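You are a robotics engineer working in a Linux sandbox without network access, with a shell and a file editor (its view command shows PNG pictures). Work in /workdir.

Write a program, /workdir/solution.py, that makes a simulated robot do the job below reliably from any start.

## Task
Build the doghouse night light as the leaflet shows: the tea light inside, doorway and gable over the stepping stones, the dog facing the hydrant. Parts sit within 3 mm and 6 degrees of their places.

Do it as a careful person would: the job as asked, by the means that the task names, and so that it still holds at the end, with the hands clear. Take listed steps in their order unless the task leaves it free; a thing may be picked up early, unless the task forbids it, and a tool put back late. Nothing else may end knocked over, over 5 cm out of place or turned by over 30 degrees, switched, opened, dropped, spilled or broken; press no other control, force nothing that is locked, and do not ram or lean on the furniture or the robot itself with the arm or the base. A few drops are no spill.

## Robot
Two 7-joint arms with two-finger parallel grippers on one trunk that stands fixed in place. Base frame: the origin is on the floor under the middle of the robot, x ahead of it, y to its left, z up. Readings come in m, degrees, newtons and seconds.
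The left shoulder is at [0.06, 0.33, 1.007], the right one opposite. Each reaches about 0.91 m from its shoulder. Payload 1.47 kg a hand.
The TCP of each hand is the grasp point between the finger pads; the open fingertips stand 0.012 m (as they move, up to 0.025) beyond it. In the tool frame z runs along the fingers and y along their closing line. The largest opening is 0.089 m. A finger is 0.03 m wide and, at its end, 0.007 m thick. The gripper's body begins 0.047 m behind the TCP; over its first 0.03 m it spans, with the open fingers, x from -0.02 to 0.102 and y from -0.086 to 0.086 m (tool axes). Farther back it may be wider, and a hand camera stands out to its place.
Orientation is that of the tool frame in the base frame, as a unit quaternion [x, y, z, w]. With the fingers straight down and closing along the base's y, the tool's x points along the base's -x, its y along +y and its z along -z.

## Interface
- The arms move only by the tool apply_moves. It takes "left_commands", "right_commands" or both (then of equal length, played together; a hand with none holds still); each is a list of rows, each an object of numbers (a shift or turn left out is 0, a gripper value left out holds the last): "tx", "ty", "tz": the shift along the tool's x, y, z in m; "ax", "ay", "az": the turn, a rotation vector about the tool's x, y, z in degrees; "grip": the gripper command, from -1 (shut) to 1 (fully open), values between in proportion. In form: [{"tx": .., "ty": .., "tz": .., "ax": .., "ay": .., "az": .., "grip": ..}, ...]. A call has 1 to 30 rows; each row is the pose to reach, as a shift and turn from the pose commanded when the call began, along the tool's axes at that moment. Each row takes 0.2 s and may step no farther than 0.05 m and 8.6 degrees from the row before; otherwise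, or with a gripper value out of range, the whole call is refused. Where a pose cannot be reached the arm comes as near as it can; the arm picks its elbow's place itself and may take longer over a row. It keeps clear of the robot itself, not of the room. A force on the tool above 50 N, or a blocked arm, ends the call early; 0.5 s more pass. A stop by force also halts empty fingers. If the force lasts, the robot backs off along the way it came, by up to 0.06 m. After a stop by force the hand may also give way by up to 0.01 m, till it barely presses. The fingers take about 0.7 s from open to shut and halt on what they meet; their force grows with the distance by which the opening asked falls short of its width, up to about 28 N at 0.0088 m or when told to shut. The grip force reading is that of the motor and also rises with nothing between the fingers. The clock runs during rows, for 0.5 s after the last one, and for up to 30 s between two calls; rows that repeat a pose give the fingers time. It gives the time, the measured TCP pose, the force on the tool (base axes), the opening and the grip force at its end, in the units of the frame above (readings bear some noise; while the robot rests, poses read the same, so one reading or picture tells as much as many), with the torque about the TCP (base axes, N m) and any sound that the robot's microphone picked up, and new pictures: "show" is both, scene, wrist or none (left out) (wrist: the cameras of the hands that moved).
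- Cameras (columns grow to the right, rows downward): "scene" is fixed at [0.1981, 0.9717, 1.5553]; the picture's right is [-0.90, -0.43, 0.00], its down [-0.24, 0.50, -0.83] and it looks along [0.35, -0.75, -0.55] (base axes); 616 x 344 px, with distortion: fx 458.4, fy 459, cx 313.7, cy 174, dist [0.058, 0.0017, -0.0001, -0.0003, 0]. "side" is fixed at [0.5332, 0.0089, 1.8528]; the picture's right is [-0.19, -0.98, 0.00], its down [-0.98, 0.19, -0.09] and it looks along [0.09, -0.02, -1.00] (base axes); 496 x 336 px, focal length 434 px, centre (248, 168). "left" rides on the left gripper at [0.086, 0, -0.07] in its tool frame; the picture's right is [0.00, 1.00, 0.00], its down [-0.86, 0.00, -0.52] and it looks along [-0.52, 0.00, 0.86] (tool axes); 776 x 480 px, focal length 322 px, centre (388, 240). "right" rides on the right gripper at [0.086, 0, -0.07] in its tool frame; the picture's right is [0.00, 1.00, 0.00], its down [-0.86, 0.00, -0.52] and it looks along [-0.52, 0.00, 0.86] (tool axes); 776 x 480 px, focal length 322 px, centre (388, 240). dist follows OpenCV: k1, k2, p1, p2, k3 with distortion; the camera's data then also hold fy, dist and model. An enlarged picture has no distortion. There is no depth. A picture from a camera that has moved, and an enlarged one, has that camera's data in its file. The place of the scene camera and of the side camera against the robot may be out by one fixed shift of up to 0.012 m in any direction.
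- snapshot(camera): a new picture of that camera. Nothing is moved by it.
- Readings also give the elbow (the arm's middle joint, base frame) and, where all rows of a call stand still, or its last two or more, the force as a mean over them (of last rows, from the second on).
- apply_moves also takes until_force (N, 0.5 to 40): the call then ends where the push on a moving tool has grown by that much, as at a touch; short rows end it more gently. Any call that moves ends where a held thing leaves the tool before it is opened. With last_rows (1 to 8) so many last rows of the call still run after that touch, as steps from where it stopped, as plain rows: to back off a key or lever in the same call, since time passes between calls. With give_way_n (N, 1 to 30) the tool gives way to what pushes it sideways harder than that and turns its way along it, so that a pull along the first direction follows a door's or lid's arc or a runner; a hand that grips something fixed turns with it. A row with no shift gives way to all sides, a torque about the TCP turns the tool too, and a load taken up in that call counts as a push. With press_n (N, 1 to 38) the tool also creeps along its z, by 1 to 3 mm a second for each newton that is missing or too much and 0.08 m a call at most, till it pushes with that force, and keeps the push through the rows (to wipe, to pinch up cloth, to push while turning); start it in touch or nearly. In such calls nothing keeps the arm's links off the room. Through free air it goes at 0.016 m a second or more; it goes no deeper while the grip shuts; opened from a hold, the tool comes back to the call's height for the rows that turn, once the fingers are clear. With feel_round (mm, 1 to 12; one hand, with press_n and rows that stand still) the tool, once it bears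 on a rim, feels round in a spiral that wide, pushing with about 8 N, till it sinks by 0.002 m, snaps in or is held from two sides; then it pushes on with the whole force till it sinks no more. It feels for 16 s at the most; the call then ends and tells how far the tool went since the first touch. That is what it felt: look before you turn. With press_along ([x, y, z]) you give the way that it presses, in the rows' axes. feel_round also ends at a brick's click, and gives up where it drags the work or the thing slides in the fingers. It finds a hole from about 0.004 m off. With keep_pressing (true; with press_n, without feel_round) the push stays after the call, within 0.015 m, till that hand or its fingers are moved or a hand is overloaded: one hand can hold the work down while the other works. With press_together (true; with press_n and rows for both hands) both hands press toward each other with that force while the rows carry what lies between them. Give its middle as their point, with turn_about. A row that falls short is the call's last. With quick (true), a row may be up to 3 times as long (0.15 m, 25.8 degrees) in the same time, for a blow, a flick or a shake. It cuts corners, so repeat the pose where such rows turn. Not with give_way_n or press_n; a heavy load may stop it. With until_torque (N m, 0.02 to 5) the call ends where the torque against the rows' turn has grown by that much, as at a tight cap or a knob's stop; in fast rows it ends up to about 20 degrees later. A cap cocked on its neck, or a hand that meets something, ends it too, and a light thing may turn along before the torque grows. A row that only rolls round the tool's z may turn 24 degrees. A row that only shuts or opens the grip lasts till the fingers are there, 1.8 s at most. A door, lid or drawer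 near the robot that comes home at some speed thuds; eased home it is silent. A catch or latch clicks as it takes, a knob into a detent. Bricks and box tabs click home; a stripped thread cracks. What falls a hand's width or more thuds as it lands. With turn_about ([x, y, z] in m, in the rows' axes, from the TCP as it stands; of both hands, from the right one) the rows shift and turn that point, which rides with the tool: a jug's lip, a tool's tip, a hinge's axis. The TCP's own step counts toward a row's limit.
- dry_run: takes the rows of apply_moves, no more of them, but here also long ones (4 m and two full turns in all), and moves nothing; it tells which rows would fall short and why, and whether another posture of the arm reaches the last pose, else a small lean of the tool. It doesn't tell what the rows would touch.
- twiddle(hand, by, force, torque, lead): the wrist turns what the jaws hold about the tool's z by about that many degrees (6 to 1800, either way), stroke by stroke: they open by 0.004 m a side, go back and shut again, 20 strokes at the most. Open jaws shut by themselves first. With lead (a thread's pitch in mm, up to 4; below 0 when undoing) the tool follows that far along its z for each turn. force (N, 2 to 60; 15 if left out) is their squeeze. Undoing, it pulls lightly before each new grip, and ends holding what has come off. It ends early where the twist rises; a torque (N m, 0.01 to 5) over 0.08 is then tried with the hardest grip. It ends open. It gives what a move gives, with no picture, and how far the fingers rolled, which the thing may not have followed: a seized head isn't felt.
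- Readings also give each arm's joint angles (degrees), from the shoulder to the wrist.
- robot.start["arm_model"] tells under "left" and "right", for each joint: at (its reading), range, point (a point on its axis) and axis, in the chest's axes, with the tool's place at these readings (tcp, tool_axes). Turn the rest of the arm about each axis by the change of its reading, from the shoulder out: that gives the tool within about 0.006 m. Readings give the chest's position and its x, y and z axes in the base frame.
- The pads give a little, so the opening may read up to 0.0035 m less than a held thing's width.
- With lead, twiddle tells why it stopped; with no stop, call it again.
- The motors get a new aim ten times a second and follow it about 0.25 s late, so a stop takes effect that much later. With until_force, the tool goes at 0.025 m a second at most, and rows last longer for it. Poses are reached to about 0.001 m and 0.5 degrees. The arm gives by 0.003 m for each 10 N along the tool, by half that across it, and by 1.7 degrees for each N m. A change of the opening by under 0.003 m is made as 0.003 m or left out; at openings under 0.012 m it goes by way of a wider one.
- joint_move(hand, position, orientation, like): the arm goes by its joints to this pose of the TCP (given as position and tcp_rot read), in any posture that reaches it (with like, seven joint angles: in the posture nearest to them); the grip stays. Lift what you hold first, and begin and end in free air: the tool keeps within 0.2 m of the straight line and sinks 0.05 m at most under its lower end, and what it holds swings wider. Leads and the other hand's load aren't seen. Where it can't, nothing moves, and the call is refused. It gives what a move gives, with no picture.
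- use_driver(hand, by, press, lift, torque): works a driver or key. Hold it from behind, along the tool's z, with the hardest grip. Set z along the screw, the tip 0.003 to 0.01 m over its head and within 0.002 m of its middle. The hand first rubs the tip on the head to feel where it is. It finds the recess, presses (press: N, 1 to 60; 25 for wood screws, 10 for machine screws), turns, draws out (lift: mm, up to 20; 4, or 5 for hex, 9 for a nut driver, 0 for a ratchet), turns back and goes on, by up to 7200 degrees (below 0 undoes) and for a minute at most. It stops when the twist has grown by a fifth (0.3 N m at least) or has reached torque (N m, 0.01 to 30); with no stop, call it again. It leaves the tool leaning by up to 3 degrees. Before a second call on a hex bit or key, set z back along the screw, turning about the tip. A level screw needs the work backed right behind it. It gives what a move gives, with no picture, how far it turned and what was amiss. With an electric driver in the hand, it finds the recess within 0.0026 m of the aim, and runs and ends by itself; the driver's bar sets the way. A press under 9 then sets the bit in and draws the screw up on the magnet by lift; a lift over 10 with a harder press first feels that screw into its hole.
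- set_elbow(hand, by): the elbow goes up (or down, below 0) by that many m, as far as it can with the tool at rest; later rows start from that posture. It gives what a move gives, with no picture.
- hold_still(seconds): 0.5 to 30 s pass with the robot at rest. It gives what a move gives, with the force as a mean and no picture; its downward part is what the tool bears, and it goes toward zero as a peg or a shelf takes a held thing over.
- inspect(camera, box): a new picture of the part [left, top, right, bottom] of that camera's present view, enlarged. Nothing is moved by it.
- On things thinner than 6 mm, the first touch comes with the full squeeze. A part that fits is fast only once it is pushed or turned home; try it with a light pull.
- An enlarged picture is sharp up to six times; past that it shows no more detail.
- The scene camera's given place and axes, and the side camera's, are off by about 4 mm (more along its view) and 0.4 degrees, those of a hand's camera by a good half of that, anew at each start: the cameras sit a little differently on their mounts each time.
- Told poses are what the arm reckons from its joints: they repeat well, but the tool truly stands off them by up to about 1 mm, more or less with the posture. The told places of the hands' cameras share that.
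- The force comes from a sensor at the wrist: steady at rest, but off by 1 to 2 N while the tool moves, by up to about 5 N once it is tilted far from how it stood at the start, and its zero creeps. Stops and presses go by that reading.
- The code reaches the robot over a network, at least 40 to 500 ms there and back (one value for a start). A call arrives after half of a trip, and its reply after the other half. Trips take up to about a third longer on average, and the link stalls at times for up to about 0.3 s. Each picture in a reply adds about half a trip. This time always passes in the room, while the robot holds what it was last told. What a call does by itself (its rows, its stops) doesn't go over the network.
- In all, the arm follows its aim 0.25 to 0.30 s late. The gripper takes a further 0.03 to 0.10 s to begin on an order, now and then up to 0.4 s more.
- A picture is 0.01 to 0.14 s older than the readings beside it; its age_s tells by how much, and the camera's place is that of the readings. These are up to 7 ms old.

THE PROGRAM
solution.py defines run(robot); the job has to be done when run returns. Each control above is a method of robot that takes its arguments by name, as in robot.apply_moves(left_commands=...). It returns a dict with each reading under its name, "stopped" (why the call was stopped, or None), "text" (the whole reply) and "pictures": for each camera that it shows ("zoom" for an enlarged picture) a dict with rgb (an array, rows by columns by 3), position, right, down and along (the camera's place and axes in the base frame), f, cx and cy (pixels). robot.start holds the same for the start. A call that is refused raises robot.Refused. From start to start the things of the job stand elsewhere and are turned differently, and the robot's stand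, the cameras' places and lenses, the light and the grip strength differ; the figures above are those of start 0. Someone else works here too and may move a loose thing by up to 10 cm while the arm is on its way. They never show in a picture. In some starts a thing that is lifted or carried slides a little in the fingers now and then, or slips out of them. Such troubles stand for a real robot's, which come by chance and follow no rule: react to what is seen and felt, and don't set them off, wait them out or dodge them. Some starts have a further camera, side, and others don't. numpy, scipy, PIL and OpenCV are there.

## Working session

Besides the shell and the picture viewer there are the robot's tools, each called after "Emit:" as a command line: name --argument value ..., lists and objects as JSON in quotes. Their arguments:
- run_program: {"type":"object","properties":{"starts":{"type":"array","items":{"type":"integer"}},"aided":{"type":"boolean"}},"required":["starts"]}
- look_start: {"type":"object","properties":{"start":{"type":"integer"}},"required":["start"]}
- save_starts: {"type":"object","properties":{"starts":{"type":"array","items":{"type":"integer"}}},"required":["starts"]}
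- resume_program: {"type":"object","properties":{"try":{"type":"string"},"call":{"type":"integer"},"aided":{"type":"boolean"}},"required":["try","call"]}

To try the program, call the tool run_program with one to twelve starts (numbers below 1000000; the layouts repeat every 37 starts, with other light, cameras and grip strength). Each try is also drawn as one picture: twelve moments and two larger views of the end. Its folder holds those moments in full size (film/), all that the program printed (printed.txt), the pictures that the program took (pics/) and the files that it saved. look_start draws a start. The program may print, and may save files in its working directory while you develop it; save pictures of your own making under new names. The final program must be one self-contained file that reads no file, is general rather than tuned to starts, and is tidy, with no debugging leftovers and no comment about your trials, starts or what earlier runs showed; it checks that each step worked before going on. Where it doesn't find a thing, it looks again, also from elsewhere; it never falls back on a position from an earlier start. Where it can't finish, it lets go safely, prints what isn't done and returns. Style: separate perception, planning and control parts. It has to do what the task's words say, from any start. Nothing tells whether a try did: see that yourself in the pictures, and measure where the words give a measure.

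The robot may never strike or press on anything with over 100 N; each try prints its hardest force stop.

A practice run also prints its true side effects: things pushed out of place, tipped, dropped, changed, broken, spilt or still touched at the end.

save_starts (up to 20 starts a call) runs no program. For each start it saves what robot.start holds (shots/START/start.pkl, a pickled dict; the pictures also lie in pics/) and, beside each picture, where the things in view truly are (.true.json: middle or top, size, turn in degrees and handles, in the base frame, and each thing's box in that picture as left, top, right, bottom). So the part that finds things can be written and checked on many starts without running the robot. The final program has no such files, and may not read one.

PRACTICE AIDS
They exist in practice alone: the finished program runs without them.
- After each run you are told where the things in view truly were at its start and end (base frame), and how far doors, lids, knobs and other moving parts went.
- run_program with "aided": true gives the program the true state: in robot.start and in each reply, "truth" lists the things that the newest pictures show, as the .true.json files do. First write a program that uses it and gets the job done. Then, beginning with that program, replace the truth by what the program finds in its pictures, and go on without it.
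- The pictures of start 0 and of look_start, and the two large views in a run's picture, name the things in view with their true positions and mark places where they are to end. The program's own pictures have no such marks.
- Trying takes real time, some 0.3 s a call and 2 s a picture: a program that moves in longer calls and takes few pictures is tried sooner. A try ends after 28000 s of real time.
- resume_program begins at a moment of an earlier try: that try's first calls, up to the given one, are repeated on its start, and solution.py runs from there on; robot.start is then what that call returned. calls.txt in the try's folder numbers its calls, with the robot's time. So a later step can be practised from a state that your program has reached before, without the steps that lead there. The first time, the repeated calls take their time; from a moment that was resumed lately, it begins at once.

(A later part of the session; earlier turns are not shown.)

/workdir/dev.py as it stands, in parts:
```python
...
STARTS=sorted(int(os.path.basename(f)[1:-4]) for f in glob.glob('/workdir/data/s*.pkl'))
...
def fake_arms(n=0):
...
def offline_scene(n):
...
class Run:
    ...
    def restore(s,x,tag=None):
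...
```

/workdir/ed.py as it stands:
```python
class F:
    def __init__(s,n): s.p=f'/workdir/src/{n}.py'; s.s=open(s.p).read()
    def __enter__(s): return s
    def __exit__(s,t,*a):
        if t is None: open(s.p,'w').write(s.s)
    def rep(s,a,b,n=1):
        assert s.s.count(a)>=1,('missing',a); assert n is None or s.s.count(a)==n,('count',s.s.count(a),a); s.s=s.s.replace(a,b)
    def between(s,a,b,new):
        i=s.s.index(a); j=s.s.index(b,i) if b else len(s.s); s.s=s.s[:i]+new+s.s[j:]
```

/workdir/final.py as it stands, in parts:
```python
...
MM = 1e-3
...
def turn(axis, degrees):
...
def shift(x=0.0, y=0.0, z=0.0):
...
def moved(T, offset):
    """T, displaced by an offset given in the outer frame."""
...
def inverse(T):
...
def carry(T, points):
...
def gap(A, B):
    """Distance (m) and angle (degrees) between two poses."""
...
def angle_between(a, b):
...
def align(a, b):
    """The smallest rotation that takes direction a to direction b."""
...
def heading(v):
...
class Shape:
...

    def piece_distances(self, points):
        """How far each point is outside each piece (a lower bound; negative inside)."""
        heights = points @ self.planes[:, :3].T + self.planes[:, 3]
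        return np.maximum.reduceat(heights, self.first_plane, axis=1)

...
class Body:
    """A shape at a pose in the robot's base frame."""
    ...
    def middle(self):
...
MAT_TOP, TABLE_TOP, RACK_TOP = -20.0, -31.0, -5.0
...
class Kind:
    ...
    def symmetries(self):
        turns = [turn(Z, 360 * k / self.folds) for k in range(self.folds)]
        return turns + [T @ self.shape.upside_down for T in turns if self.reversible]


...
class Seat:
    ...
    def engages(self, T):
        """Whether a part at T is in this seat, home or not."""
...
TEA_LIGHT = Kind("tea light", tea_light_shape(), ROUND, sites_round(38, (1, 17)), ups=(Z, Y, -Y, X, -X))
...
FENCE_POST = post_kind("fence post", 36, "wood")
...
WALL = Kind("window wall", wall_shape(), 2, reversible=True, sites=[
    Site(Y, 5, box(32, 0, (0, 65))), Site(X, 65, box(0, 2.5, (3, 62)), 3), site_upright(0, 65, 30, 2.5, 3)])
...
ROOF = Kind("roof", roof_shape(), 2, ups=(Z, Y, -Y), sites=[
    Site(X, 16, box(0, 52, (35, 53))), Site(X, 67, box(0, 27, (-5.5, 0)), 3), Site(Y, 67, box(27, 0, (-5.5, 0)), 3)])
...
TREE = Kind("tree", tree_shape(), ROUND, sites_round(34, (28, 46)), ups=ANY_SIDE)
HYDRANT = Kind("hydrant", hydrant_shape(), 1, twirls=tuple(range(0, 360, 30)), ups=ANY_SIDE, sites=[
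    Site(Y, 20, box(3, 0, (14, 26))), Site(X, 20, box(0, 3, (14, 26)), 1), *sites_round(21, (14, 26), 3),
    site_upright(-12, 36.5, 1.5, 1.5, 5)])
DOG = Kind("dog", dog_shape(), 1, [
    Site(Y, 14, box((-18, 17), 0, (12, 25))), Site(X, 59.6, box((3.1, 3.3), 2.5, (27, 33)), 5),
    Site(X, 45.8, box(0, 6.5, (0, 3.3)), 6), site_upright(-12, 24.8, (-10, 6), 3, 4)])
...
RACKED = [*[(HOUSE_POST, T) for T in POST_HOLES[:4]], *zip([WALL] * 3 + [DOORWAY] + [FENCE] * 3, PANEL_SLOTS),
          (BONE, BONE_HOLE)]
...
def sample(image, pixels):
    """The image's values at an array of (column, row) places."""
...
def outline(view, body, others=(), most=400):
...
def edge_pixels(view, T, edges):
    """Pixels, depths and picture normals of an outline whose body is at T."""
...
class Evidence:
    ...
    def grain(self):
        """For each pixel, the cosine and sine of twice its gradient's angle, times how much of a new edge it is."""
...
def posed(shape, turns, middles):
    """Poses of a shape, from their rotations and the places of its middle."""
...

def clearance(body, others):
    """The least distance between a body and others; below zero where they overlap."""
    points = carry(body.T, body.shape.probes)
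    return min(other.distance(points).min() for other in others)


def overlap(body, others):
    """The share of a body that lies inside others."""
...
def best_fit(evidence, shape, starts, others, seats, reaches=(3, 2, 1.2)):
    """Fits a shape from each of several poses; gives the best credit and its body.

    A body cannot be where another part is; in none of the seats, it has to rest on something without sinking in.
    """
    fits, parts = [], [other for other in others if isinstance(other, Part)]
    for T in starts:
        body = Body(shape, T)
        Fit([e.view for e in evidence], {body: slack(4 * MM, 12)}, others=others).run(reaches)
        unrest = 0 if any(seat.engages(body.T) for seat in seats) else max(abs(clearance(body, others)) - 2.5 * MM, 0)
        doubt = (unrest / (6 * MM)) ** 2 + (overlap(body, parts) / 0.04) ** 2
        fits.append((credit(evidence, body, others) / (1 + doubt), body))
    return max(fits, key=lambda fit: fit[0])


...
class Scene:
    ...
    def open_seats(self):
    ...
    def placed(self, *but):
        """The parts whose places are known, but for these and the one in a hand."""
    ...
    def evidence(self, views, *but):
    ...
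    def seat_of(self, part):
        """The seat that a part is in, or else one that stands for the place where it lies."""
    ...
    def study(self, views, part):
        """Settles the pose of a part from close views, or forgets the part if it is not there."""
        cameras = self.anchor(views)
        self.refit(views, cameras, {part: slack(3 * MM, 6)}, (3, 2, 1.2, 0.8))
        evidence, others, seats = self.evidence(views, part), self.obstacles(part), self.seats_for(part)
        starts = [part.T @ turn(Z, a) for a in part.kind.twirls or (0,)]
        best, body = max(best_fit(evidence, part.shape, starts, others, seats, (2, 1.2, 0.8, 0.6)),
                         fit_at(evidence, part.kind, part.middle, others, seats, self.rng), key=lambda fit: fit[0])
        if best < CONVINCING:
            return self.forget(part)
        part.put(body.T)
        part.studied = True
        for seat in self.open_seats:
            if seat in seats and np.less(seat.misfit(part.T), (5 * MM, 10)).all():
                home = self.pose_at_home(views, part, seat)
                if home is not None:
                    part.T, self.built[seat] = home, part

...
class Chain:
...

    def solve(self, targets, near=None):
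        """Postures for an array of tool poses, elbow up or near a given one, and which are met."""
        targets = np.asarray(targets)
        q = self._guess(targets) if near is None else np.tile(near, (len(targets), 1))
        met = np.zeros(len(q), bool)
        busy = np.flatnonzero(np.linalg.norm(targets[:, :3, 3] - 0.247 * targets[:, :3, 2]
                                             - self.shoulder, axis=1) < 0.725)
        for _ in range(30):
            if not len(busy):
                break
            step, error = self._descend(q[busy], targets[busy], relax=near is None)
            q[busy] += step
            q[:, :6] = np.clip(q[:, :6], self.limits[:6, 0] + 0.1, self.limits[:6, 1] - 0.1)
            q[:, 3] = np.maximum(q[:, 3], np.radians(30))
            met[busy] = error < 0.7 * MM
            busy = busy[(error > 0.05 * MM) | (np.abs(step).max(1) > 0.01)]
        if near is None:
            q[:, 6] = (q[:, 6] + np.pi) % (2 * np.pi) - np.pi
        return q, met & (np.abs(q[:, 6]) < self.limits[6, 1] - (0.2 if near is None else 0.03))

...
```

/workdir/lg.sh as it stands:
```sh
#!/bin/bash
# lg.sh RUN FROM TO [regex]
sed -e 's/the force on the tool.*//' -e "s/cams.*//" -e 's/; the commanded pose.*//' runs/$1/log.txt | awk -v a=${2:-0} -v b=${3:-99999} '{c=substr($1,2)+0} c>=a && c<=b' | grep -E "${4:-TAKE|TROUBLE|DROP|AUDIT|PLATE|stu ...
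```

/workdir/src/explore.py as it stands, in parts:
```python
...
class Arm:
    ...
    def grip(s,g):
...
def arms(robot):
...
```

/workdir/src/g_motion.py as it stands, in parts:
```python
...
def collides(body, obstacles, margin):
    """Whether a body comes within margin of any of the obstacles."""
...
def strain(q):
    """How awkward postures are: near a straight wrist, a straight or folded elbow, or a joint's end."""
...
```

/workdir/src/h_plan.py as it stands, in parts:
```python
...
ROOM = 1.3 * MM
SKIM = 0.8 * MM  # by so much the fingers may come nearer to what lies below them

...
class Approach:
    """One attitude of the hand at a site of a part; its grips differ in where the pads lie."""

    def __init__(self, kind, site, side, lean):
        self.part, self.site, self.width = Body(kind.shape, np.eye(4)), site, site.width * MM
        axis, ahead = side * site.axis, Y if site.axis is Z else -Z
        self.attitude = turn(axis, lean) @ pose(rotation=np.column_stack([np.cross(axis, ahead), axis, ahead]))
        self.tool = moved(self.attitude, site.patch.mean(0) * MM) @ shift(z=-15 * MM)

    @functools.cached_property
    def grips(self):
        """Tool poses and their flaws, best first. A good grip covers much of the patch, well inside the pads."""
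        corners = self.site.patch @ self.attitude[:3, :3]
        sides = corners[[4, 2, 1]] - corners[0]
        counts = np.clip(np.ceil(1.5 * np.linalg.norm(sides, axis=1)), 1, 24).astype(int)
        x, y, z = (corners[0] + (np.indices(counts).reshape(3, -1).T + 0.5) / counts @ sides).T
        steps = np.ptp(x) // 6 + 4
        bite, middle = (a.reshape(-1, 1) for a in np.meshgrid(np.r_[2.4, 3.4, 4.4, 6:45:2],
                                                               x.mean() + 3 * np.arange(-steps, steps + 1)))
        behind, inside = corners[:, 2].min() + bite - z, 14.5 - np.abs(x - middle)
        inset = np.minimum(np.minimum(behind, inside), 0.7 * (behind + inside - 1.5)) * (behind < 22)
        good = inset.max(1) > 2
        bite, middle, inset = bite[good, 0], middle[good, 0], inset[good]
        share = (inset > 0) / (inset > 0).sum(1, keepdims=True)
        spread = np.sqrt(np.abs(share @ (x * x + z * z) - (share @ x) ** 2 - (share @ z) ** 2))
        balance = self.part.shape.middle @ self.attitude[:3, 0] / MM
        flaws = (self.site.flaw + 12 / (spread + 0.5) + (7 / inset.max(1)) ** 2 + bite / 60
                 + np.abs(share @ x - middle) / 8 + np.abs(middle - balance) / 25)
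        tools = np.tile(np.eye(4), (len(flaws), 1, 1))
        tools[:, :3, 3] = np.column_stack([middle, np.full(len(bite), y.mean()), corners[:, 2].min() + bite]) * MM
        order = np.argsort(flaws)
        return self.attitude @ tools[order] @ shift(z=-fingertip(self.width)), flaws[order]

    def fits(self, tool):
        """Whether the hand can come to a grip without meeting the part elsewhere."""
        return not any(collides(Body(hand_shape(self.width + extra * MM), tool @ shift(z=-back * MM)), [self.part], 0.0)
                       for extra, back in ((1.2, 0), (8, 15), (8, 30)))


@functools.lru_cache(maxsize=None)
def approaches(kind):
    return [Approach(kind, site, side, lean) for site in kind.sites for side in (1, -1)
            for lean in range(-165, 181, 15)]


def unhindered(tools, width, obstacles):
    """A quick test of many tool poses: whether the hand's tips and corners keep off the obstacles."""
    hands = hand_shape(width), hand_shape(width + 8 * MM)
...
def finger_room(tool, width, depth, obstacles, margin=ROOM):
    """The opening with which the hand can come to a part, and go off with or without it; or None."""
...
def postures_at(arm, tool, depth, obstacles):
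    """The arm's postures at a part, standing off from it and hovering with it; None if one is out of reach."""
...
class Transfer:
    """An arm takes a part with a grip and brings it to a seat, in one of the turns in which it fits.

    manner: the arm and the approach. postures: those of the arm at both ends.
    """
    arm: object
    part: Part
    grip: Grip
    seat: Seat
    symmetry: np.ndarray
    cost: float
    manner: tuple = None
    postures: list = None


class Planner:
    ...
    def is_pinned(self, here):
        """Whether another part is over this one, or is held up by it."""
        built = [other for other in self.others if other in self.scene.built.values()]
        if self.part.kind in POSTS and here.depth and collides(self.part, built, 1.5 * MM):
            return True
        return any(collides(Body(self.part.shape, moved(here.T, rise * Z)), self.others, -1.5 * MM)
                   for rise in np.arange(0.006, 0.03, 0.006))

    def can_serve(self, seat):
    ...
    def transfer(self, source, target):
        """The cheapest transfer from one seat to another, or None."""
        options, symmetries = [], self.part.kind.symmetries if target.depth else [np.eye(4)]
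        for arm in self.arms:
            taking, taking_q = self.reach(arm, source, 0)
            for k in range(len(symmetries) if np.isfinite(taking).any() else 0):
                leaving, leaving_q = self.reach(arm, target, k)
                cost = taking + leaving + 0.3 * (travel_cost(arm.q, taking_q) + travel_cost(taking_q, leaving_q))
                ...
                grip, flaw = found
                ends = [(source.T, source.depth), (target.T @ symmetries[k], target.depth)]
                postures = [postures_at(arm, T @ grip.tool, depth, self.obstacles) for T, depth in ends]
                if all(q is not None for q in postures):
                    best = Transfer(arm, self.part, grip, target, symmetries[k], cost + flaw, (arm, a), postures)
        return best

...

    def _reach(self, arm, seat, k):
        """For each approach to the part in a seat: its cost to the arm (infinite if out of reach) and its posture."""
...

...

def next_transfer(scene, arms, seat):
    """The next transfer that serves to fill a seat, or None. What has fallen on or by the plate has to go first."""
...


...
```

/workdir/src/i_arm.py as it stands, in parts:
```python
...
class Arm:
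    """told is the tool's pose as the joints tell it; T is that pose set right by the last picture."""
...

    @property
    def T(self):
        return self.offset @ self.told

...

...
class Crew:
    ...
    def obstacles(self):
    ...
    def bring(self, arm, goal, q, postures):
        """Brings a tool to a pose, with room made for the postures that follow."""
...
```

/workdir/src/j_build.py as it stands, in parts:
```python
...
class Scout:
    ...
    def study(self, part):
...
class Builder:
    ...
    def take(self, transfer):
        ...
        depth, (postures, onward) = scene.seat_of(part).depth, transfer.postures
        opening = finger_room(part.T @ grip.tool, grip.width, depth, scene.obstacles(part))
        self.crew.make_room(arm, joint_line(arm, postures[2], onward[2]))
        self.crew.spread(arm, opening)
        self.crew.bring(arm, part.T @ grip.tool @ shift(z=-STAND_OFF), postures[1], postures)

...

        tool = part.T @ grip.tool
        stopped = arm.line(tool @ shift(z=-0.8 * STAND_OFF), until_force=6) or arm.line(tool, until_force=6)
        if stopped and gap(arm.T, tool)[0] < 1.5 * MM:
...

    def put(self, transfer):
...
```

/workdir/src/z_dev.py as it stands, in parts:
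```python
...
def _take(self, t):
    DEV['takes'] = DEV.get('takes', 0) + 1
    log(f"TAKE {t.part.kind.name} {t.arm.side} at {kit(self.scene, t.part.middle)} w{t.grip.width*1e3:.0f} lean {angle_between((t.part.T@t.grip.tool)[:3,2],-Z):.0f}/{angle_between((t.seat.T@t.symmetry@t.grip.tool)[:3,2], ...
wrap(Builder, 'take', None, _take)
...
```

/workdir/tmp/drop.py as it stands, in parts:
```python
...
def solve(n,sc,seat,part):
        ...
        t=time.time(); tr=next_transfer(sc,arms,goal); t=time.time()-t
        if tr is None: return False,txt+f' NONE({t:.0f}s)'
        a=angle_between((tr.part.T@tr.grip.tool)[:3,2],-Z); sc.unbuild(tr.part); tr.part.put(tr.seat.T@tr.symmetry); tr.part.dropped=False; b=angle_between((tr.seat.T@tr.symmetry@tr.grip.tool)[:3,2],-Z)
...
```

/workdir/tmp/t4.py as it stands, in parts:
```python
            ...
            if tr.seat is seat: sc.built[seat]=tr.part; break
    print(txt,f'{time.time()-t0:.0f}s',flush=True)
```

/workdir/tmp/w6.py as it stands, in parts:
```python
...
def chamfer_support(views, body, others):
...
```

```bash
cd /workdir && export OMP_NUM_THREADS=1 && python3 - <<'E'
from ed import F
with F('e_find') as f:
    f.rep('''def clearance(body, others):''','''def chamfer_support(evidence, wall, others):
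    """How well the chamfers at the corners of a wall run along edges in the views, up to 1."""
    found = total = 0.0
    for e in evidence:
        edges = outline(e.view, wall, others, most=2000)
        chamfers = (np.abs(edges.along[:, 0] * edges.along[:, 2]) > 0.4) & (np.abs(edges.point[:, 0]) > 25 * MM)
        if chamfers.any():
            pixels, _, normals = edge_pixels(e.view, wall.T, edges)
            grain, (x, y) = sample(e.grain, pixels[None, chamfers])[0], normals[chamfers].T
            found += grain[:, 0] @ (x * x - y * y) + grain[:, 1] @ (2 * x * y)
            total += np.linalg.norm(grain, axis=1).sum()
    return found / max(total, 1e-9)


def clearance(body, others):''')
    f.rep('''        unrest = 0 if any(seat.engages(body.T) for seat in seats) else max(abs(clearance(body, others)) - 2.5 * MM, 0)
        doubt = (unrest / (6 * MM)) ** 2 + (overlap(body, parts) / 0.04) ** 2
''','''        doubt = (overlap(body, parts) / 0.04) ** 2
        if not any(seat.engages(body.T) for seat in seats):
            doubt += 0.04 + (max(abs(clearance(body, others)) - 2.5 * MM, 0) / (6 * MM)) ** 2
''')
with F('e_scene') as f:
    f.rep('''        part.put(body.T)
        part.studied = True
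''','''        if part.kind is WALL and not any(seat.engages(body.T) for seat in seats):
            sideways = Body(part.shape, body.T @ part.shape.turned(Y, 90))
            body = max(body, sideways, key=lambda wall: chamfer_support(evidence, wall, others))
        part.put(body.T)
        part.studied = True
''')
with F('b_shape') as f:
    f.between('''    @property
    def upside_down''','''    def piece_distances''','''    def turned(self, axis, degrees):
        """A turn about an axis through the shape's middle."""
        return shift(*self.middle) @ turn(axis, degrees) @ shift(*-self.middle)

''')
with F('c_kit') as f: f.rep('self.shape.upside_down','self.shape.turned(X, 180)')
with F('e_find') as f: f.rep('shape.upside_down','shape.turned(X, 180)')
with F('f_robot') as f:
    f.rep('''        busy = np.flatnonzero(np.linalg.norm(targets[:, :3, 3] - 0.247 * targets[:, :3, 2]
                                             - self.shoulder, axis=1) < 0.725)
''','''        busy = np.flatnonzero(self.reach_left(targets) > 0)
''')
    f.rep('''    def solve(self, targets, near=None):''','''    def reach_left(self, targets):
        """By how much tool poses lie within the reach of the stretched arm, at the most."""
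        return 0.725 - np.linalg.norm(targets[:, :3, 3] - 0.247 * targets[:, :3, 2] - self.shoulder, axis=1)

    def solve(self, targets, near=None):''')
with F('h_plan') as f:
    f.rep('''SKIM = 0.8 * MM''','''PADS = 15 * MM  # how far the pads' hold lies beyond the TCP
SKIM = 0.8 * MM''')
    f.rep('''site.patch.mean(0) * MM) @ shift(z=-15 * MM)''','''site.patch.mean(0) * MM) @ shift(z=-PADS)''')
    f.rep('''    manner: the arm and the approach. postures: those of the arm at both ends.
''','''    manner: the arm and the approach. postures: those of the arm at both ends.
    taking: the tool's pose in the frame of the part as the jaws begin to close.
''')
    f.rep('''    postures: list = None
''','''    postures: list = None
    taking: np.ndarray = None
''')
    f.rep('''        return any(collides(Body(self.part.shape, moved(here.T, rise * Z)), self.others, -1.5 * MM)
                   for rise in np.arange(0.006, 0.03, 0.006))
''','''        lifted = [Body(self.part.shape, moved(here.T, rise * Z)) for rise in np.arange(0.006, 0.03, 0.006)]
        margins = [min(clearance(self.part, [o]), clearance(o, [self.part]), 0) - 1.2 * MM for o in self.others]
        return any(collides(body, [other], margin) for other, margin in zip(self.others, margins) for body in lifted)
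''')
    f.rep('''                ends = [(source.T, source.depth), (target.T @ symmetries[k], target.depth)]
                postures = [postures_at(arm, T @ grip.tool, depth, self.obstacles) for T, depth in ends]
                if all(q is not None for q in postures):
                    best = Transfer(arm, self.part, grip, target, symmetries[k], cost + flaw, (arm, a), postures)
''','''                postures = [postures_at(arm, self.tools_at(seat, turned, a, grip.tool), seat.depth, self.obstacles)
                            for seat, turned in ((source, 0), (target, k))]
                if all(q is not None for q in postures):
                    best = Transfer(arm, self.part, grip, target, symmetries[k], cost + flaw, (arm, a), postures,
                                    grip.tool @ self.skews[a])
''')
    f.between('''    def _reach(self, arm, seat, k):''','''def next_transfer''','''    @functools.cached_property
    def skews(self):
        """For each approach, the least tilt across the jaws that brings the part within reach where it is.

        The part follows that tilt as the jaws close on it.
        """
        tilts = np.array([shift(z=PADS) @ turn(X, skew) @ shift(z=-PADS) for skew in (0, 7, -7, 13, -13)])
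        tools = self.part.T @ np.array([a.tool for a in self.approaches])
        left = [np.max([arm.chain.reach_left(tools @ tilt) for arm in self.arms], 0) for tilt in tilts]
        return tilts[np.argmax(np.array(left) > 0.018, 0)]

    def tools_at(self, seat, k, a, tools):
        """The poses in the room of tools that hold the part in a seat, given its symmetry and their approach."""
        tools = seat.T @ self.part.kind.symmetries[k] @ tools
        return tools @ self.skews[a] if seat.host is self.part else tools

    def _reach(self, arm, seat, k):
        """For each approach to the part in a seat: its cost to the arm (infinite if out of reach) and its posture."""
        tools = self.tools_at(seat, k, slice(None), np.array([a.tool for a in self.approaches]))
        lean, slant = np.degrees(np.arccos(np.clip(-tools[:, 2, 2], -1, 1))), np.abs(tools[:, 2, 1])
        skew = np.abs(self.skews[:, 2, 1]) * (seat.host is self.part)
        cost, q = np.full(len(tools), np.inf), np.zeros((len(tools), 7))
        steep = np.flatnonzero((lean < 80) & (slant < 0.8))
        if len(steep):
            q[steep], met = arm.chain.solve(tools[steep])
            cost[steep[met]] = (strain(q) + (lean / 35) ** 2 + 4 * slant + 18 * skew)[steep[met]]
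        return cost, q

    def _open_grips(self, seat, k, a):
        approach = self.approaches[a]
        return unhindered(self.tools_at(seat, k, a, approach.grips[0]), approach.width, self.obstacles)

    def _room(self, seat, k, a, i):
        approach = self.approaches[a]
        return finger_room(self.tools_at(seat, k, a, approach.grips[0][i]), approach.width, seat.depth, self.obstacles)


''')
with F('j_build') as f:
    f.rep('finger_room(part.T @ grip.tool,','finger_room(part.T @ transfer.taking,')
    f.rep('self.crew.bring(arm, part.T @ grip.tool @','self.crew.bring(arm, part.T @ transfer.taking @')
    f.rep('tool = part.T @ grip.tool\n','tool = part.T @ transfer.taking\n')
with F('z_dev') as f:
    f.rep("cost {t.cost:.1f} ->","cost {t.cost:.1f} skew {gap(t.grip.tool, t.taking)[1]:.0f} ->")
E
cat > tmp/r20b.py <<'E'
exec(open('/workdir/dev.py').read())
for name,call,tag in (('016_start20',363,'plan'),('016_start18',284,'plan'),('016_start17',288,'audit'),('016_start17',909,'audit')):
    r=Run(name); sc,_,_=r.restore(call,tag)
    rb=NS(start=r.rec['start']); arms=[Arm(rb,'left'),Arm(rb,'right')]
    for a in arms: a.q=a.home_q; a.told=a.home
    arms[0].partner,arms[1].partner=arms[1],arms[0]
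    t=time.time(); tr=next_transfer(sc,arms,sc.open_seats[0] if call!=909 else sc.seats[-2])
    print(name,tr and (tr.part.kind.name,tr.grip.width,round(tr.cost,1),gap(tr.grip.tool,tr.taking)[1],tr.seat in sc.seats,tr.seat.depth, np.degrees(tr.postures[0][:,3])),time.time()-t)
r=Run('016_start17')
for call in (326,391,478,527):
    sc,views,args=r.restore(call,'study'); p=args[0]; sc.study(views,p); print(call,angle_between(p.T[:3,2],Z), p in sc.built.values())
for name,calls in (('016_start18',(192,222,255,288,299,310,322)),('015_start10',(250,515,546,1000,1028))):
  r=Run(name)
  for call in calls:
    sc,views,args=r.restore(call,'study'); p=args[0]; sc.study(views,p); ev=sc.evidence(views,p)
    print(call,round(angle_between(p.T[:3,2],Z)),round(angle_between(p.T[:3,0],Z)),[round(float(chamfer_support(ev,Body(p.shape,p.T@p.shape.turned(Y,a)),sc.obstacles(p))),2) for a in (0,90)])
E
python3 tmp/r20b.py
```

```text
016_start20 ('roof', 0.016, np.float64(7.2), np.float64(7.000000000000001), True, 0.007, array([53.9035, 53.5638, 52.8679])) 0.6537759304046631
016_start18 ('window wall', 0.005, np.float64(5.0), np.float64(0.0), True, 0.066, array([107.96  , 109.2195, 107.4446])) 0.624763011932373
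016_start17 ('picket fence', 0.005, np.float64(5.7), np.float64(0.0), True, 0.066, array([90.3547, 90.8635, 90.0471])) 0.4739089012145996
016_start17 ('dog', 0.014, np.float64(6.8), np.float64(7.000000000000001), True, 0.012, array([57.0485, 58.9242, 56.5314])) 0.28478169441223145
326 0.5666642159404591 False
391 0.4715617473345066 True
478 0.11844641280518979 True
527 179.63211996566648 True
192 89 62 [0.94, 0.78]
222 90 31 [0.94, 0.81]
255 90 166 [0.84, 0.67]
288 90 166 [0.97, 0.93]
299 90 166 [0.93, 0.81]
310 90 166 [0.94, 0.8]
322 90 166 [0.9, 0.77]
250 106 90 [0.89, 0.81]
515 74 90 [0.95, 0.8]
546 90 90 [0.97, 0.76]
1000 91 107 [0.95, 0.77]
1028 90 90 [0.94, 0.82]
```

```bash
cd /workdir && export OMP_NUM_THREADS=1 && sed -i 's/for skew in (0, 7, -7, 13, -13)/for skew in (0, 7, -7, 13, -13, 19, -19)/' src/h_plan.py && cat > tmp/rl.py <<'E'
exec(open('/workdir/dev.py').read())
import sys
def scatter(sc,arms,rng):
    loose=[p for p in sc.parts if p.kind in (ROOF,TEA_LIGHT,TREE,HYDRANT,DOG,FENCE_POST)]
    for p in loose: p.T=None
    for p in sorted(loose,key=lambda p:-p.shape.radius):
        while True:
            far=rng.random()<0.5
            x=rng.uniform(150,260) if far else rng.uniform(-190,200)
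            y=rng.uniform(-60,540) if p.kind is DOG else rng.uniform(-530,40)
            lying=p.kind in (TREE,HYDRANT,DOG,FENCE_POST) and rng.random()<0.25
            R=turn(Z,rng.uniform(0,360))[:3,:3]
            if lying: R=R@align(rng.choice([1,-1])*Y,Z)[:3,:3]
            spot=carry(sc.tray.T,np.array([x,y,0])*MM)
            if min(np.linalg.norm((spot-a.chain.shoulder)[:2]) for a in arms)>(0.81 if lying else 0.785): continue
            on=-165<x<135 and -475<y<405
            T=posed(p.shape,R[None],spot)[0]; T[2,3]=carry(sc.tray.T,np.array([x,y,MAT_TOP if on else TABLE_TOP])*MM)[2]-(p.shape.corners@T[2,:3]).min()
            b=Body(p.shape,moved(T,1.5*MM*Z))
            if collides(b,sc.obstacles(),0.5*MM) or collides(b,[sc.plate,sc.leaflet,*sc.placed()],12*MM): continue
            p.put(T); break
for seed in range(int(sys.argv[1]),int(sys.argv[2])):
    rng=np.random.default_rng(seed); n=STARTS[seed%len(STARTS)]
    sc=offline_scene(n); arms=fake_arms(n); scatter(sc,arms,rng); txt=f'{seed}: '; t0=time.time()
    for seat in sc.seats:
        if seat.kind in dict(RACKED):
            p=next(p for p in sc.loose() if p.kind is seat.kind)
            if sc.seat_of(p).depth: p.T=seat.T; sc.built[seat]=p; continue
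        for k in range(6):
            t=time.time(); tr=next_transfer(sc,arms,seat); t=time.time()-t
            if tr is None:
                p=next(p for p in sc.loose() if p.kind is seat.kind)
                txt+=f' ***{seat.kind.name} NONE {t:.0f}s at {(carry(inverse(sc.tray.T),p.middle)*1e3).round()} r {min(np.linalg.norm((p.middle-a.chain.shoulder)[:2]) for a in arms):.3f} tilt {angle_between(p.T[:3,2],Z):.0f} yaw {heading(p.T[:3,0]):.0f}/{heading(p.T[:3,2]):.0f}***'; p.T=seat.T; sc.built[seat]=p; break
            a=angle_between((tr.part.T@tr.grip.tool)[:3,2],-Z); tr.part.put(tr.seat.T@tr.symmetry); b=angle_between((tr.seat.T@tr.symmetry@tr.grip.tool)[:3,2],-Z); sk=gap(tr.grip.tool,tr.taking)[1]
            txt+=f" {tr.part.kind.name.split()[0][:4]}{'' if tr.seat is seat else '>RACK' if tr.seat.depth else '>MAT'}:{tr.cost:.0f}"+(f's{sk:.0f}' if sk>1 else '')+(f'({t:.0f}s)' if t>8 else '')
            if tr.seat is seat: sc.built[seat]=tr.part; break
        else: txt+=' ***LOOP***'; sc.built[seat]=tr.part; tr.part.T=seat.T
    print(txt,f'{time.time()-t0:.0f}s',flush=True)
E
(timeout 560 python3 tmp/rl.py 0 60 > tmp/rl0.txt 2>&1 &) ; timeout 560 python3 tmp/rl.py 100 160 > tmp/rl1.txt 2>&1; sleep 3; cat tmp/rl0.txt tmp/rl1.txt
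```

```text
0:  tea:9 fenc:3 fenc:10 roof:3 tree:5 dog:12s19 hydr:12 11s
1:  tea:8 fenc:4 fenc:5 roof:4 tree:5 dog:10s13 hydr:9 7s
2:  tea:7 fenc:3 fenc>RACK:8 fenc:3 roof:3 tree:5 dog:4 hydr:11 6s
3:  tea:7 fenc:3 fenc:12 roof:3 tree:12 dog:4 hydr:13 8s
4:  tea:5 fenc:3 fenc:4 roof:9s7 tree:5 dog:9 hydr:10 8s
5:  tea:5 fenc:3 fenc:5 roof:3 tree:5 dog:5 hydr>RACK:12 hydr:9 11s
6:  tea:8 fenc:4 fenc:5 roof:5 tree:5 dog:5 hydr>MAT:17s19 hydr:15 13s
7:  tea:5 fenc:4 fenc:6 roof:3 tree>MAT:7 tree:9 dog:5 ***hydrant NONE 13s at [161.  22. -21.] r 0.809 tilt 90 yaw -118/152*** 24s
8:  tea:8 fenc:4 fenc:5 roof:4 tree:5 dog:26 hydr:9 6s
9:  tea:5 fenc:3 fenc:17 roof:5 tree>MAT:16(8s) tree:10 dog:7s7 hydr:19 17s
10:  tea:9 fenc:4 fenc:17 roof:7 tree:7 dog:13s19 hydr:10 12s
11:  tea:7 fenc:4 fenc:14 roof:5 tree:5 dog>MAT:21 dog>RACK:20 dog:4 hydr:10 12s
12:  tea:5 fenc:3 fenc:6 roof:6 tree:5 dog:5 hydr>RACK:11 hydr:9 8s
13:  tea:5 fenc:4 fenc:6 roof:4 tree>RACK:17s13 tree:5 dog:9s13 hydr:12 12s
14:  tea:5 fenc:4 fenc:10 roof:5 tree:11 dog>MAT:22s7 dog:24 hydr>RACK:22 hydr:9 12s
15:  tea:5 fenc:3 fenc:5 roof:8s7 tree:5 dog:4 hydr:13s7 6s
16:  tea:8s7 fenc:3 fenc:3 roof:6 tree:5 dog>MAT:13 dog:23 hydr:16 13s
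17:  tea:9 fenc:3 fenc:11 roof:3 tree:7 dog>MAT:18 dog:27 hydr>RACK:14 hydr:9 12s
18:  tea:7 fenc:4 fenc:6 roof:4 tree:5 dog:9s7 hydr:13s7 9s
19:  tea:5 fenc:3 fenc:3 roof:6 tree:5 dog>MAT:13 dog>RACK:19 dog:4 hydr:10 10s
20:  tea:5 fenc:3 fenc:5 roof:7s7 tree:5 dog:25 hydr:10 4s
21:  tea:7 fenc:3 fenc:12 roof:3 tree:13 dog:8s7 hydr:17s7 11s
22:  tea:7 fenc:16s13 fenc>MAT:6 fenc:12 roof:5 tree:5 dog:25 hydr:9 24s
23:  tea:7 fenc:4 fenc:10 roof:5 tree:7 dog:10s13 hydr:14 8s
24:  tea:5 fenc:3 fenc:6 roof:3 tree:5 dog:4 hydr:9 6s
25:  tea:7 fenc:4 fenc:4 roof:4 tree>RACK:23 tree:5 dog>RACK:28 dog:4 hydr:15 17s
26:  tea:7 fenc:3 fenc:4 roof:3 tree:5 dog:5 hydr:14 7s
27:  tea:6 fenc:3 fenc:7 roof:3 tree:12 dog:5 hydr:12 4s
28:  tea:5 fenc:4 fenc:16 roof:4 tree:6 dog>RACK:21 dog:4 hydr:9 12s
29:  tea:5 fenc:3 fenc:6 roof:3 tree:5 dog:5 hydr:13s7 8s
30:  tea:7 fenc:4 fenc:6 roof:4 tree:5 dog:13s19 hydr>RACK:18 hydr:9 15s
31:  tea:10s7 fenc:3 fenc:3 roof:3 tree:5 dog:8s7 hydr:13 10s
32:  tea:7 fenc:3 fenc:4 roof:4 tree:5 dog:5 hydr>MAT:8 hydr>RACK:12 hydr:9 19s
33:  tea:8s7 fenc:4 fenc:6 roof:7s7 tree:5 dog:9 ***hydrant NONE 1s at [-182. -159.  -21.] r 0.423 tilt 90 yaw 27/-63*** 4s
34:  tea:5 fenc:4 fenc:5 roof:4 tree:5 dog:4 hydr:10 7s
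35:  tea:7 fenc:5 fenc:6 roof:4 tree:5 dog>MAT:16 dog>RACK:20 dog:4 hydr:14 12s
36:  tea:5 fenc:10 fenc:18 roof:4 tree:5 dog:4 hydr:13 9s
37:  tea:5 fenc:4 fenc>MAT:29s19 fenc:15 roof:4 tree:5 dog:5 hydr>RACK:17s7 hydr:10 23s
38:  tea:8 fenc:3 fenc:5 roof:3 tree:5 dog:6 hydr:9 4s
39:  tea:5 fenc:3 fenc:3 roof:5 tree:5 dog>MAT:18s7 dog>RACK:22 dog:4 hydr:9 11s
40:  tea:7 fenc:3 fenc:4 roof:4 tree:5 dog>MAT:18s7 dog:23 hydr:10 11s
41:  tea:10s7 fenc:3 fenc:6 roof:3 tree:5 dog>MAT:14 dog:22 hydr:13 14s
42:  tea:11 fenc:3 fenc:6 roof:4 tree>RACK:20 tree:5 dog:5 hydr:10 10s
43:  tea:5 fenc:3 fenc:6 roof:3 tree:5 dog:6 hydr:9 4s
44:  tea:8 fenc:4 fenc:9s7 roof:6 tree:5 dog:4 hydr>RACK:21 hydr:9 12s
45:  tea:7 fenc:3 fenc:6 roof:7s7 tree:5 dog:4 hydr:10 4s
46:  tea:7 fenc:10 fenc>MAT:6 fenc:12 roof:4 tree:5 dog:5 hydr:14 21s
47:  tea:7 fenc:4 fenc:6 roof:6 tree:5 dog:13s13 hydr:10 10s
48:  tea:7 fenc:3 fenc:10 roof:3 tree>MAT:16(9s) tree:9 dog>MAT:22s13 dog:21 hydr:13 21s
100:  tea:7 fenc:4 fenc:4 roof:6 tree:5 dog:4 hydr:9 5s
101:  tea:5 fenc:3 fenc:6 roof:4 tree:5 dog>RACK:26 dog:5 hydr:12 8s
102:  tea:7 fenc:4 fenc>MAT:7 fenc:10 roof:4 tree:5 dog>MAT:20 dog>RACK:21 dog:4 hydr>MAT:9 hydr:16 19s
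103:  tea:5 fenc>MAT:6(9s) fenc:10 fenc:18 roof:3 tree:5 dog:22 hydr:17s19 32s
104:  tea:7 fenc:4 fenc:4 roof:4 tree:5 dog:6 hydr:9 7s
105:  tea:8 fenc:3 fenc:6 roof:7s7 tree:6 dog:25 hydr>RACK:17s13 hydr:9 10s
106:  tea:5 fenc:3 fenc>MAT:6 fenc:10 roof:4 tree>RACK:13 tree:5 dog:5 hydr:10 22s
107:  tea:7 fenc:5 fenc:16s13 roof:4 tree:5 dog:4 hydr:9 10s
108:  tea:5 fenc:3 fenc:12 roof:4 tree:6 dog:10s13 hydr:13 10s
109:  tea:8 fenc:4 fenc:11 roof:4 tree:5 dog:4 hydr:10 8s
110:  tea:5 fenc:3 fenc:6 roof:9s7 tree:5 dog:4 hydr>MAT:15 hydr:15 12s
111:  tea:7 fenc:3 fenc:4 roof:3 tree>MAT:8 tree:11 dog>MAT:17s7 dog>RACK:22 dog:4 hydr:9 16s
112:  tea:5 fenc:3 fenc:16 roof:6 tree:5 dog>MAT:14 dog>RACK:19 dog:4 hydr:9 18s
113:  tea:12s7 fenc:3 fenc:6 roof:3 tree:5 dog:13s19 hydr:9 8s
114:  tea:8 fenc:4 fenc:19s13 roof:4 tree:5 dog:4 hydr:10 6s
115:  tea:5 fenc:3 fenc:3 roof:3 tree:5 dog:8s7 hydr:10 4s
116:  tea:5 fenc:3 fenc:4 roof:4 tree:5 dog:6 hydr:9 4s
117:  tea:7 fenc:3 fenc:6 roof:3 tree:5 dog:9 hydr:17 11s
118:  tea:5 fenc:4 fenc:6 roof:4 tree:5 dog:5 hydr:10 6s
119:  tea:7 fenc:4 fenc:24s13 roof:4 tree:5 dog:5 hydr:14 14s
120:  tea:7 fenc:6 fenc>MAT:7 fenc:12 roof:4 tree>RACK:9 tree:5 dog:4 hydr:10 17s
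121:  tea:9 fenc:4 fenc:3 roof:5 tree:13s7 dog:12s19 hydr>MAT:8 hydr>RACK:12 hydr:9 20s
122:  tea:5 fenc:3 fenc>MAT:5 fenc:11 roof:3 tree:11 dog:4 hydr:10 16s
123:  tea:7 fenc:4 fenc:18s7 roof:5 tree:22s19 dog:13s19 hydr:9 11s
124:  tea:10s7 fenc:4 fenc:6 roof:4 tree:5 dog:5 hydr>RACK:12 hydr:9 9s
125:  tea:5 fenc:3 fenc:5 roof:3 tree:7 dog>RACK:5 dog:5 hydr:12 8s
126:  tea:7 fenc:4 fenc:4 roof:4 tree:5 dog>MAT:19s7 dog:20 hydr>MAT:9 hydr:13 14s
127:  tea:5 fenc:5 fenc:6 roof:4 tree:5 dog:4 hydr:11 5s
128:  tea:5 fenc:11 fenc:12 roof:6 tree:11 dog:8 hydr:9 7s
129:  tea:5 fenc:4 fenc:10 roof:4 tree:5 dog:4 hydr>RACK:11 hydr:9 8s
130:  tea:8 fenc:3 fenc:4 roof:4 tree>RACK:10 tree:5 dog:4 hydr:17s7 15s
131:  tea:7 fenc:3 fenc:5 roof:4 tree:5 dog:8s7 hydr:10 11s
132:  tea:5 fenc:6 fenc:6 roof:3 tree:5 dog:5 hydr:10 7s
133:  tea:5 fenc:4 fenc:11 roof:4 tree:5 dog:12s19 hydr:13s7 12s
134:  tea:5 fenc:4 fenc:5 roof:3 tree:12 dog>MAT:13 dog:26 hydr:10 15s
135:  tea:5 fenc:4 fenc:5 roof:7 tree:4 dog:22 ***hydrant NONE 7s at [ 152. -388.  -21.] r 0.699 tilt 90 yaw -34/-124*** 14s
136:  tea:11 fenc:15 fenc:25s19 roof:4 tree:5 dog>RACK:20 dog:4 hydr:10 10s
137:  tea:9 fenc:6 fenc>MAT:6 fenc:10 roof:3 tree:9 dog>MAT:14 dog>RACK:19 dog:5 hydr:9 15s
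138:  tea:9 fenc:4 fenc:4 roof:4 tree:6 dog>MAT:14 dog>RACK:19 dog:4 hydr>MAT:9 hydr:16 17s
139:  tea:10s7 fenc:11 fenc:14 roof:4 tree:5 dog:5 hydr>MAT:17s19 hydr>RACK:12 hydr:9 17s
140:  tea:5 fenc:3 fenc:3 roof:4 tree:5 dog:4 hydr:10 5s
141:  tea:5 fenc:4 fenc>MAT:9 fenc:11 roof:4 tree:5 dog:6 hydr:10 21s
142:  tea:6 fenc:3 fenc:5 roof:4 tree:5 dog:5 hydr:9 7s
143:  tea:9 fenc:4 fenc:29s7 roof:4 tree:5 dog:8 hydr:13 13s
144:  tea:7 fenc:3 fenc:5 roof:3 tree:5 dog>RACK:20s13 dog:4 hydr:9 10s
145:  tea:11 fenc:4 fenc:9 roof:4 tree:5 dog:7 hydr:16s7 14s
```

```bash
cd /workdir && for s in 8 10 21 22 23; do echo "== $s"; W=150 ./lg.sh 016_start$s 0 9999 'TROUBLE|DROP|SET DOWN|MAT|mat|rack|plan|unbuilt \[\(' ; done; W=170 ./lg.sh 016_start17 676 760 '.' | head -60
```

```text
== 8
[118 318s] TROUBLE the right arm was stopped on its way: stopped in row 14 (right hand): the held thing left the tool
[148 409s] TROUBLE the right arm was stopped on its way: stopped in row 5 (right hand): the held thing left the tool
[166 467s] TAKE house post left at [29, -12, 9] w18 lean 30/60 cost 28.3 -> rack [95, -195, -3]
[248 671s] DROP window wall at [599.  47. 890.]
[252 673s] TROUBLE it slipped out of the jaws
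[280 753s] TROUBLE the left arm was stopped on its way: stopped in row 5 (left hand): the held thing left the tool
[296 795s] TAKE window wall left at [140, 341, -19] w65 lean 41/30 cost 19.0 -> rack [90, 150, -18]
[349 916s] DROP doorway wall at [562.  11. 890.]
[352 921s] TROUBLE the left arm was stopped on its way: the held thing left the tool (practice)
[370 971s]    plan 21s True
[370 971s] TAKE window wall left at [-2, -34, 33] w5 lean 15/15 cost 3.6 -> rack [5, 150, -18]
[388 1037s] TROUBLE it does not sit right
[399 1064s] TAKE doorway wall right at [-22, 5, 21] w65 lean 7/30 cost 19.0 -> mat [-102, -359, -18]
[439 1176s] TAKE doorway wall right at [-119, -385, -17] w65 lean 45/45 cost 22.5 -> rack [90, 150, -18]
[448 1206s] TROUBLE the right arm was stopped on its way: stopped in row 28 (right hand): the held thing left the tool
[468 1263s] TAKE doorway wall left at [142, 54, -19] w65 lean 14/30 cost 16.6 -> mat [-140, -360, -17]
[479 1301s] DROP doorway wall at [ 481. -379.  774.]
[483 1304s] TROUBLE it slipped out of the jaws
[505 1382s] TAKE doorway wall right at [-120, -383, -17] w65 lean 30/60 cost 22.1 -> rack [90, 150, -18]
[536 1454s] DROP doorway wall at [561.   8. 888.]
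[539 1459s] TROUBLE the left arm was stopped on its way: the held thing left the tool (practice)
[568 1544s] DROP fence post at [ 636. -105.  816.]
[572 1547s] TROUBLE it slipped out of the jaws
[592 1608s] TAKE fence post right at [112, -129, -11] w18 lean 0/0 cost 4.2 -> mat [-84, -391, -11]
[782 2090s] TROUBLE it does not sit right
[796 2134s] TROUBLE something is not where it was
[812 2174s] TAKE hydrant right at [118, -159, -11] w20 lean 3/0 cost 10.5 -> mat [-25, -199, -9]
[832 2230s] TAKE hydrant right at [-14, -206, -11] w20 lean 30/60 cost 14.2 -> rack [5, -423, -5]
== 10
[226 560s] DROP doorway wall at [609. 205. 858.]
[229 564s] TROUBLE the left arm was stopped on its way: the held thing left the tool (practice)
[247 614s] TAKE doorway wall right at [-34, 150, -9] w65 lean 45/60 cost 19.9 -> rack [90, 150, -18]
[258 650s] DROP doorway wall at [695. 208. 883.]
[261 656s] TROUBLE the right arm was stopped on its way: the held thing left the tool (practice)
[280 713s] TAKE doorway wall right at [76, 12, -5] w65 lean 7/30 cost 17.8 -> mat [-89, -383, -17]
[288 740s] DROP doorway wall at [ 506. -344.  832.]
[291 745s] TROUBLE the right arm was stopped on its way: the held thing left the tool (practice)
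[308 792s] TAKE doorway wall right at [-98, -396, -17] w65 lean 45/45 cost 19.5 -> rack [90, 150, -18]
[319 827s] DROP doorway wall at [689. 205. 819.]
[323 829s] TROUBLE it slipped out of the jaws
[349 901s] DROP doorway wall at [562.  58. 891.]
[353 903s] TROUBLE it slipped out of the jaws
== 21
[240 640s] DROP fence post at [624.  22. 873.]
[243 645s] TROUBLE the left arm was stopped on its way: the held thing left the tool (practice)
[347 931s] DROP picket fence at [635. 365. 892.]
[350 936s] TROUBLE the left arm was stopped on its way: the held thing left the tool (practice)
[366 984s] TAKE picket fence left at [34, 198, -18] w65 lean 0/0 cost 11.5 -> mat [-58, -341, -18]
[375 1015s] TROUBLE the jaws did not close on it
[386 1050s] TAKE picket fence left at [38, 191, -18] w65 lean 0/0 cost 11.1 -> mat [-58, -340, -18]
[394 1079s] TROUBLE the jaws did not close on it
[414 1135s] TAKE picket fence left at [57, 265, -17] w65 lean 0/0 cost 12.7 -> mat [-58, -341, -18]
[421 1163s] DROP picket fence at [ 569. -136.  879.]
[424 1170s] TROUBLE the left arm was stopped on its way: the held thing left the tool (practice)
[444 1238s] TAKE picket fence right at [-85, -309, -17] w34 lean 0/0 cost 9.4 -> mat [-58, -339, -18]
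[465 1296s] TAKE picket fence left at [-75, -340, -17] w65 lean 60/30 cost 26.3 -> rack [-85, 150, -18]
[476 1334s] DROP picket fence at [515. 305. 804.]
[480 1337s] TROUBLE it slipped out of the jaws
[553 1550s] DROP bone sign at [599. 157. 924.]
[557 1552s] TROUBLE it slipped out of the jaws
== 22
[193 518s] DROP window wall at [596.  21. 890.]
[197 520s] TROUBLE it slipped out of the jaws
[215 577s] TAKE window wall left at [-2, -34, 33] w5 lean 30/60 cost 9.4 -> rack [90, 245, -18]
[227 622s] DROP window wall at [689. 300. 818.]
[271 699s] TROUBLE it does not go in
[271 699s] SET DOWN window wall
[298 771s] DROP window wall at [597.  21. 889.]
[302 773s] TROUBLE it slipped out of the jaws
[319 823s] TAKE window wall left at [-2, -35, 33] w5 lean 30/60 cost 12.7 -> rack [90, 245, -18]
[400 1033s] DROP fence post at [ 650. -126.  863.]
[403 1038s] TROUBLE the right arm was stopped on its way: the held thing left the tool (practice)
[421 1098s] TAKE fence post right at [53, -210, -11] w18 lean 45/45 cost 25.5 -> rack [95, -295, -3]
[429 1123s] DROP fence post at [ 566. -153.  950.]
[432 1128s] TROUBLE the right arm was stopped on its way: the held thing left the tool (practice)
[449 1175s] TAKE fence post right at [54, -208, -12] w18 lean 30/60 cost 9.6 -> rack [95, -345, -3]
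== 23
[198 518s] DROP window wall at [597.  95. 890.]
[202 520s] TROUBLE it slipped out of the jaws
[350 894s] DROP picket fence at [650. 265. 857.]
[353 899s] TROUBLE the left arm was stopped on its way: the held thing left the tool (practice)
[420 1066s] DROP bone sign at [583. 282. 848.]
[423 1071s] TROUBLE the left arm was stopped on its way: the held thing left the tool (practice)
[468 1192s] DROP tree at [ 728. -245.  872.]
[471 1198s] TROUBLE the right arm was stopped on its way: the held thing left the tool (practice)
[497 1274s] DROP tree at [ 611. -234.  924.]
[500 1279s] TROUBLE the left arm was stopped on its way: the held thing left the tool (practice)
[676 2020s]   seated True arm said (0.15 0.51 0.28 | 0.04 0.03 0.21) seen (-0.18 -0.38 0.48 | -0.43 0.10 0.12) credit 0.83
[676 2020s]    plan 58s True
[676 2020s] TAKE window wall right at [-85, 150, 15] w5 lean 15/15 cost 3.0 -> seat [35, 3, 0]
[678 2053s]   review [('window wall', '(-0.05 0.00 -0.00 | 0.00 0.10 0.00) 0.93')] cam (0.60 -0.34 -0.11 | 0.01 0.02 0.05)
[678 2053s]   confirm window wall (-0.04 0.04 0.02 | -0.07 0.15 0.01)
[681 2058s]    cmd right 1 {} open 4.8 gf 26.6 F [ 0.6  0.1 -0.2] None
[686 2071s]   held True d (-0.45 0.17 -8.37 | 0.28 -0.45 0.25) credit 0.55 
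[688 2077s]    cmd right 30 {'until_force': 5.0} False F [0.6 0.3 1.3] stopped in row 10 (right hand): 
[691 2088s]    sweep left off 0.1mm 0.1deg dq 34 [ 53. -22. -36. 146.   8.  16. 148.]
[693 2088s]   held True d (-0.05 -0.34 0.23 | -0.24 0.26 -0.07) credit 0.58 
[695 2093s]    cmd right 30 {'until_force': 6.0} False F [0.4 0.3 0.9] stopped in row 10 (right hand): 
[697 2100s]    sweep left off 0.6mm 0.3deg dq 31 [ 12.  42. -29.  69.  64.  94.   5.]
[699 2100s]   held True d (-0.45 0.22 -0.40 | 0.11 -0.19 -0.02) credit 0.86 
[701 2106s]    cmd right 30 {'until_force': 7.0} False F [ 0.9 -0.1  1.2] stopped in row 11 (right hand): 
[706 2115s]   held True d (0.24 -0.36 0.10 | -0.30 -0.11 -0.29) credit 0.80 
[708 2121s]    cmd right 30 {'until_force': 8.0} False F [0.9 0.1 1.1] stopped in row 11 (right hand): 
[711 2122s]   held True d (0.22 0.13 0.11 | -0.13 -0.07 0.23) credit 0.93 
[713 2128s]    cmd right 30 {'until_force': 9.0} False F [0.4 0.7 0.6] stopped in row 12 (right hand): 
[716 2130s]   held True d (-0.06 -0.03 0.31 | -0.08 0.08 0.01) credit 0.92 
[718 2136s]    cmd right 30 {'until_force': 10.0} False F [ 0.3 -0.2  1.2] stopped in row 12 (right hand): 
[719 2138s] TROUBLE it does not go in
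[719 2138s] RECOVER
[719 2138s] SET DOWN window wall
[720 2143s]    sweep left off 0.4mm 0.1deg dq 29 [  9. -32. -24. 137. -16.  59.  14.]
[720 2143s]    park left
[725 2156s]   held True d (-0.31 0.50 -0.02 | 0.40 0.35 0.37) credit 0.59 
[727 2161s]    cmd right 13 {'until_force': 5.0} False F [ 0.7 -0.1  1.1] stopped in row 9 (right hand): 
[731 2169s]   held True d (0.11 -0.18 0.15 | 0.01 -0.11 -0.51) credit 0.59 
[733 2174s]    cmd right 13 {'until_force': 6.0} False F [0.6 0.  0.7] stopped in row 10 (right hand): 
[736 2184s]    sweep left off 0.5mm 0.3deg dq 41 [ 24.  -2. -39. 134.  50.  48.  71.]
[738 2184s]   held True d (-0.72 -0.11 -0.42 | -0.34 0.20 0.01) credit 0.91 
[740 2189s]    cmd right 13 {'until_force': 7.0} False F [0.6 0.  0.1] stopped in row 10 (right hand): 
[744 2198s]   held True d (0.81 -0.09 0.62 | 0.31 -0.47 0.07) credit 0.94 
[746 2203s]    cmd right 13 {'until_force': 8.0} False F [0.3 0.1 0.6] stopped in row 11 (right hand): 
[750 2207s]   held True d (-0.08 0.10 0.13 | -0.12 -0.24 0.03) credit 0.86 
[752 2212s]    cmd right 13 {'until_force': 9.0} False F [0.5 0.  0.6] stopped in row 11 (right hand): 
[755 2214s]   held True d (0.37 -0.48 -0.56 | -0.19 -0.26 0.02) credit 0.90 
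[757 2220s]    cmd right 13 {'until_force': 10.0} False F [0.5 0.2 0.7] stopped in row 12 (right hand): 
[758 2222s] TROUBLE it does not go in
```

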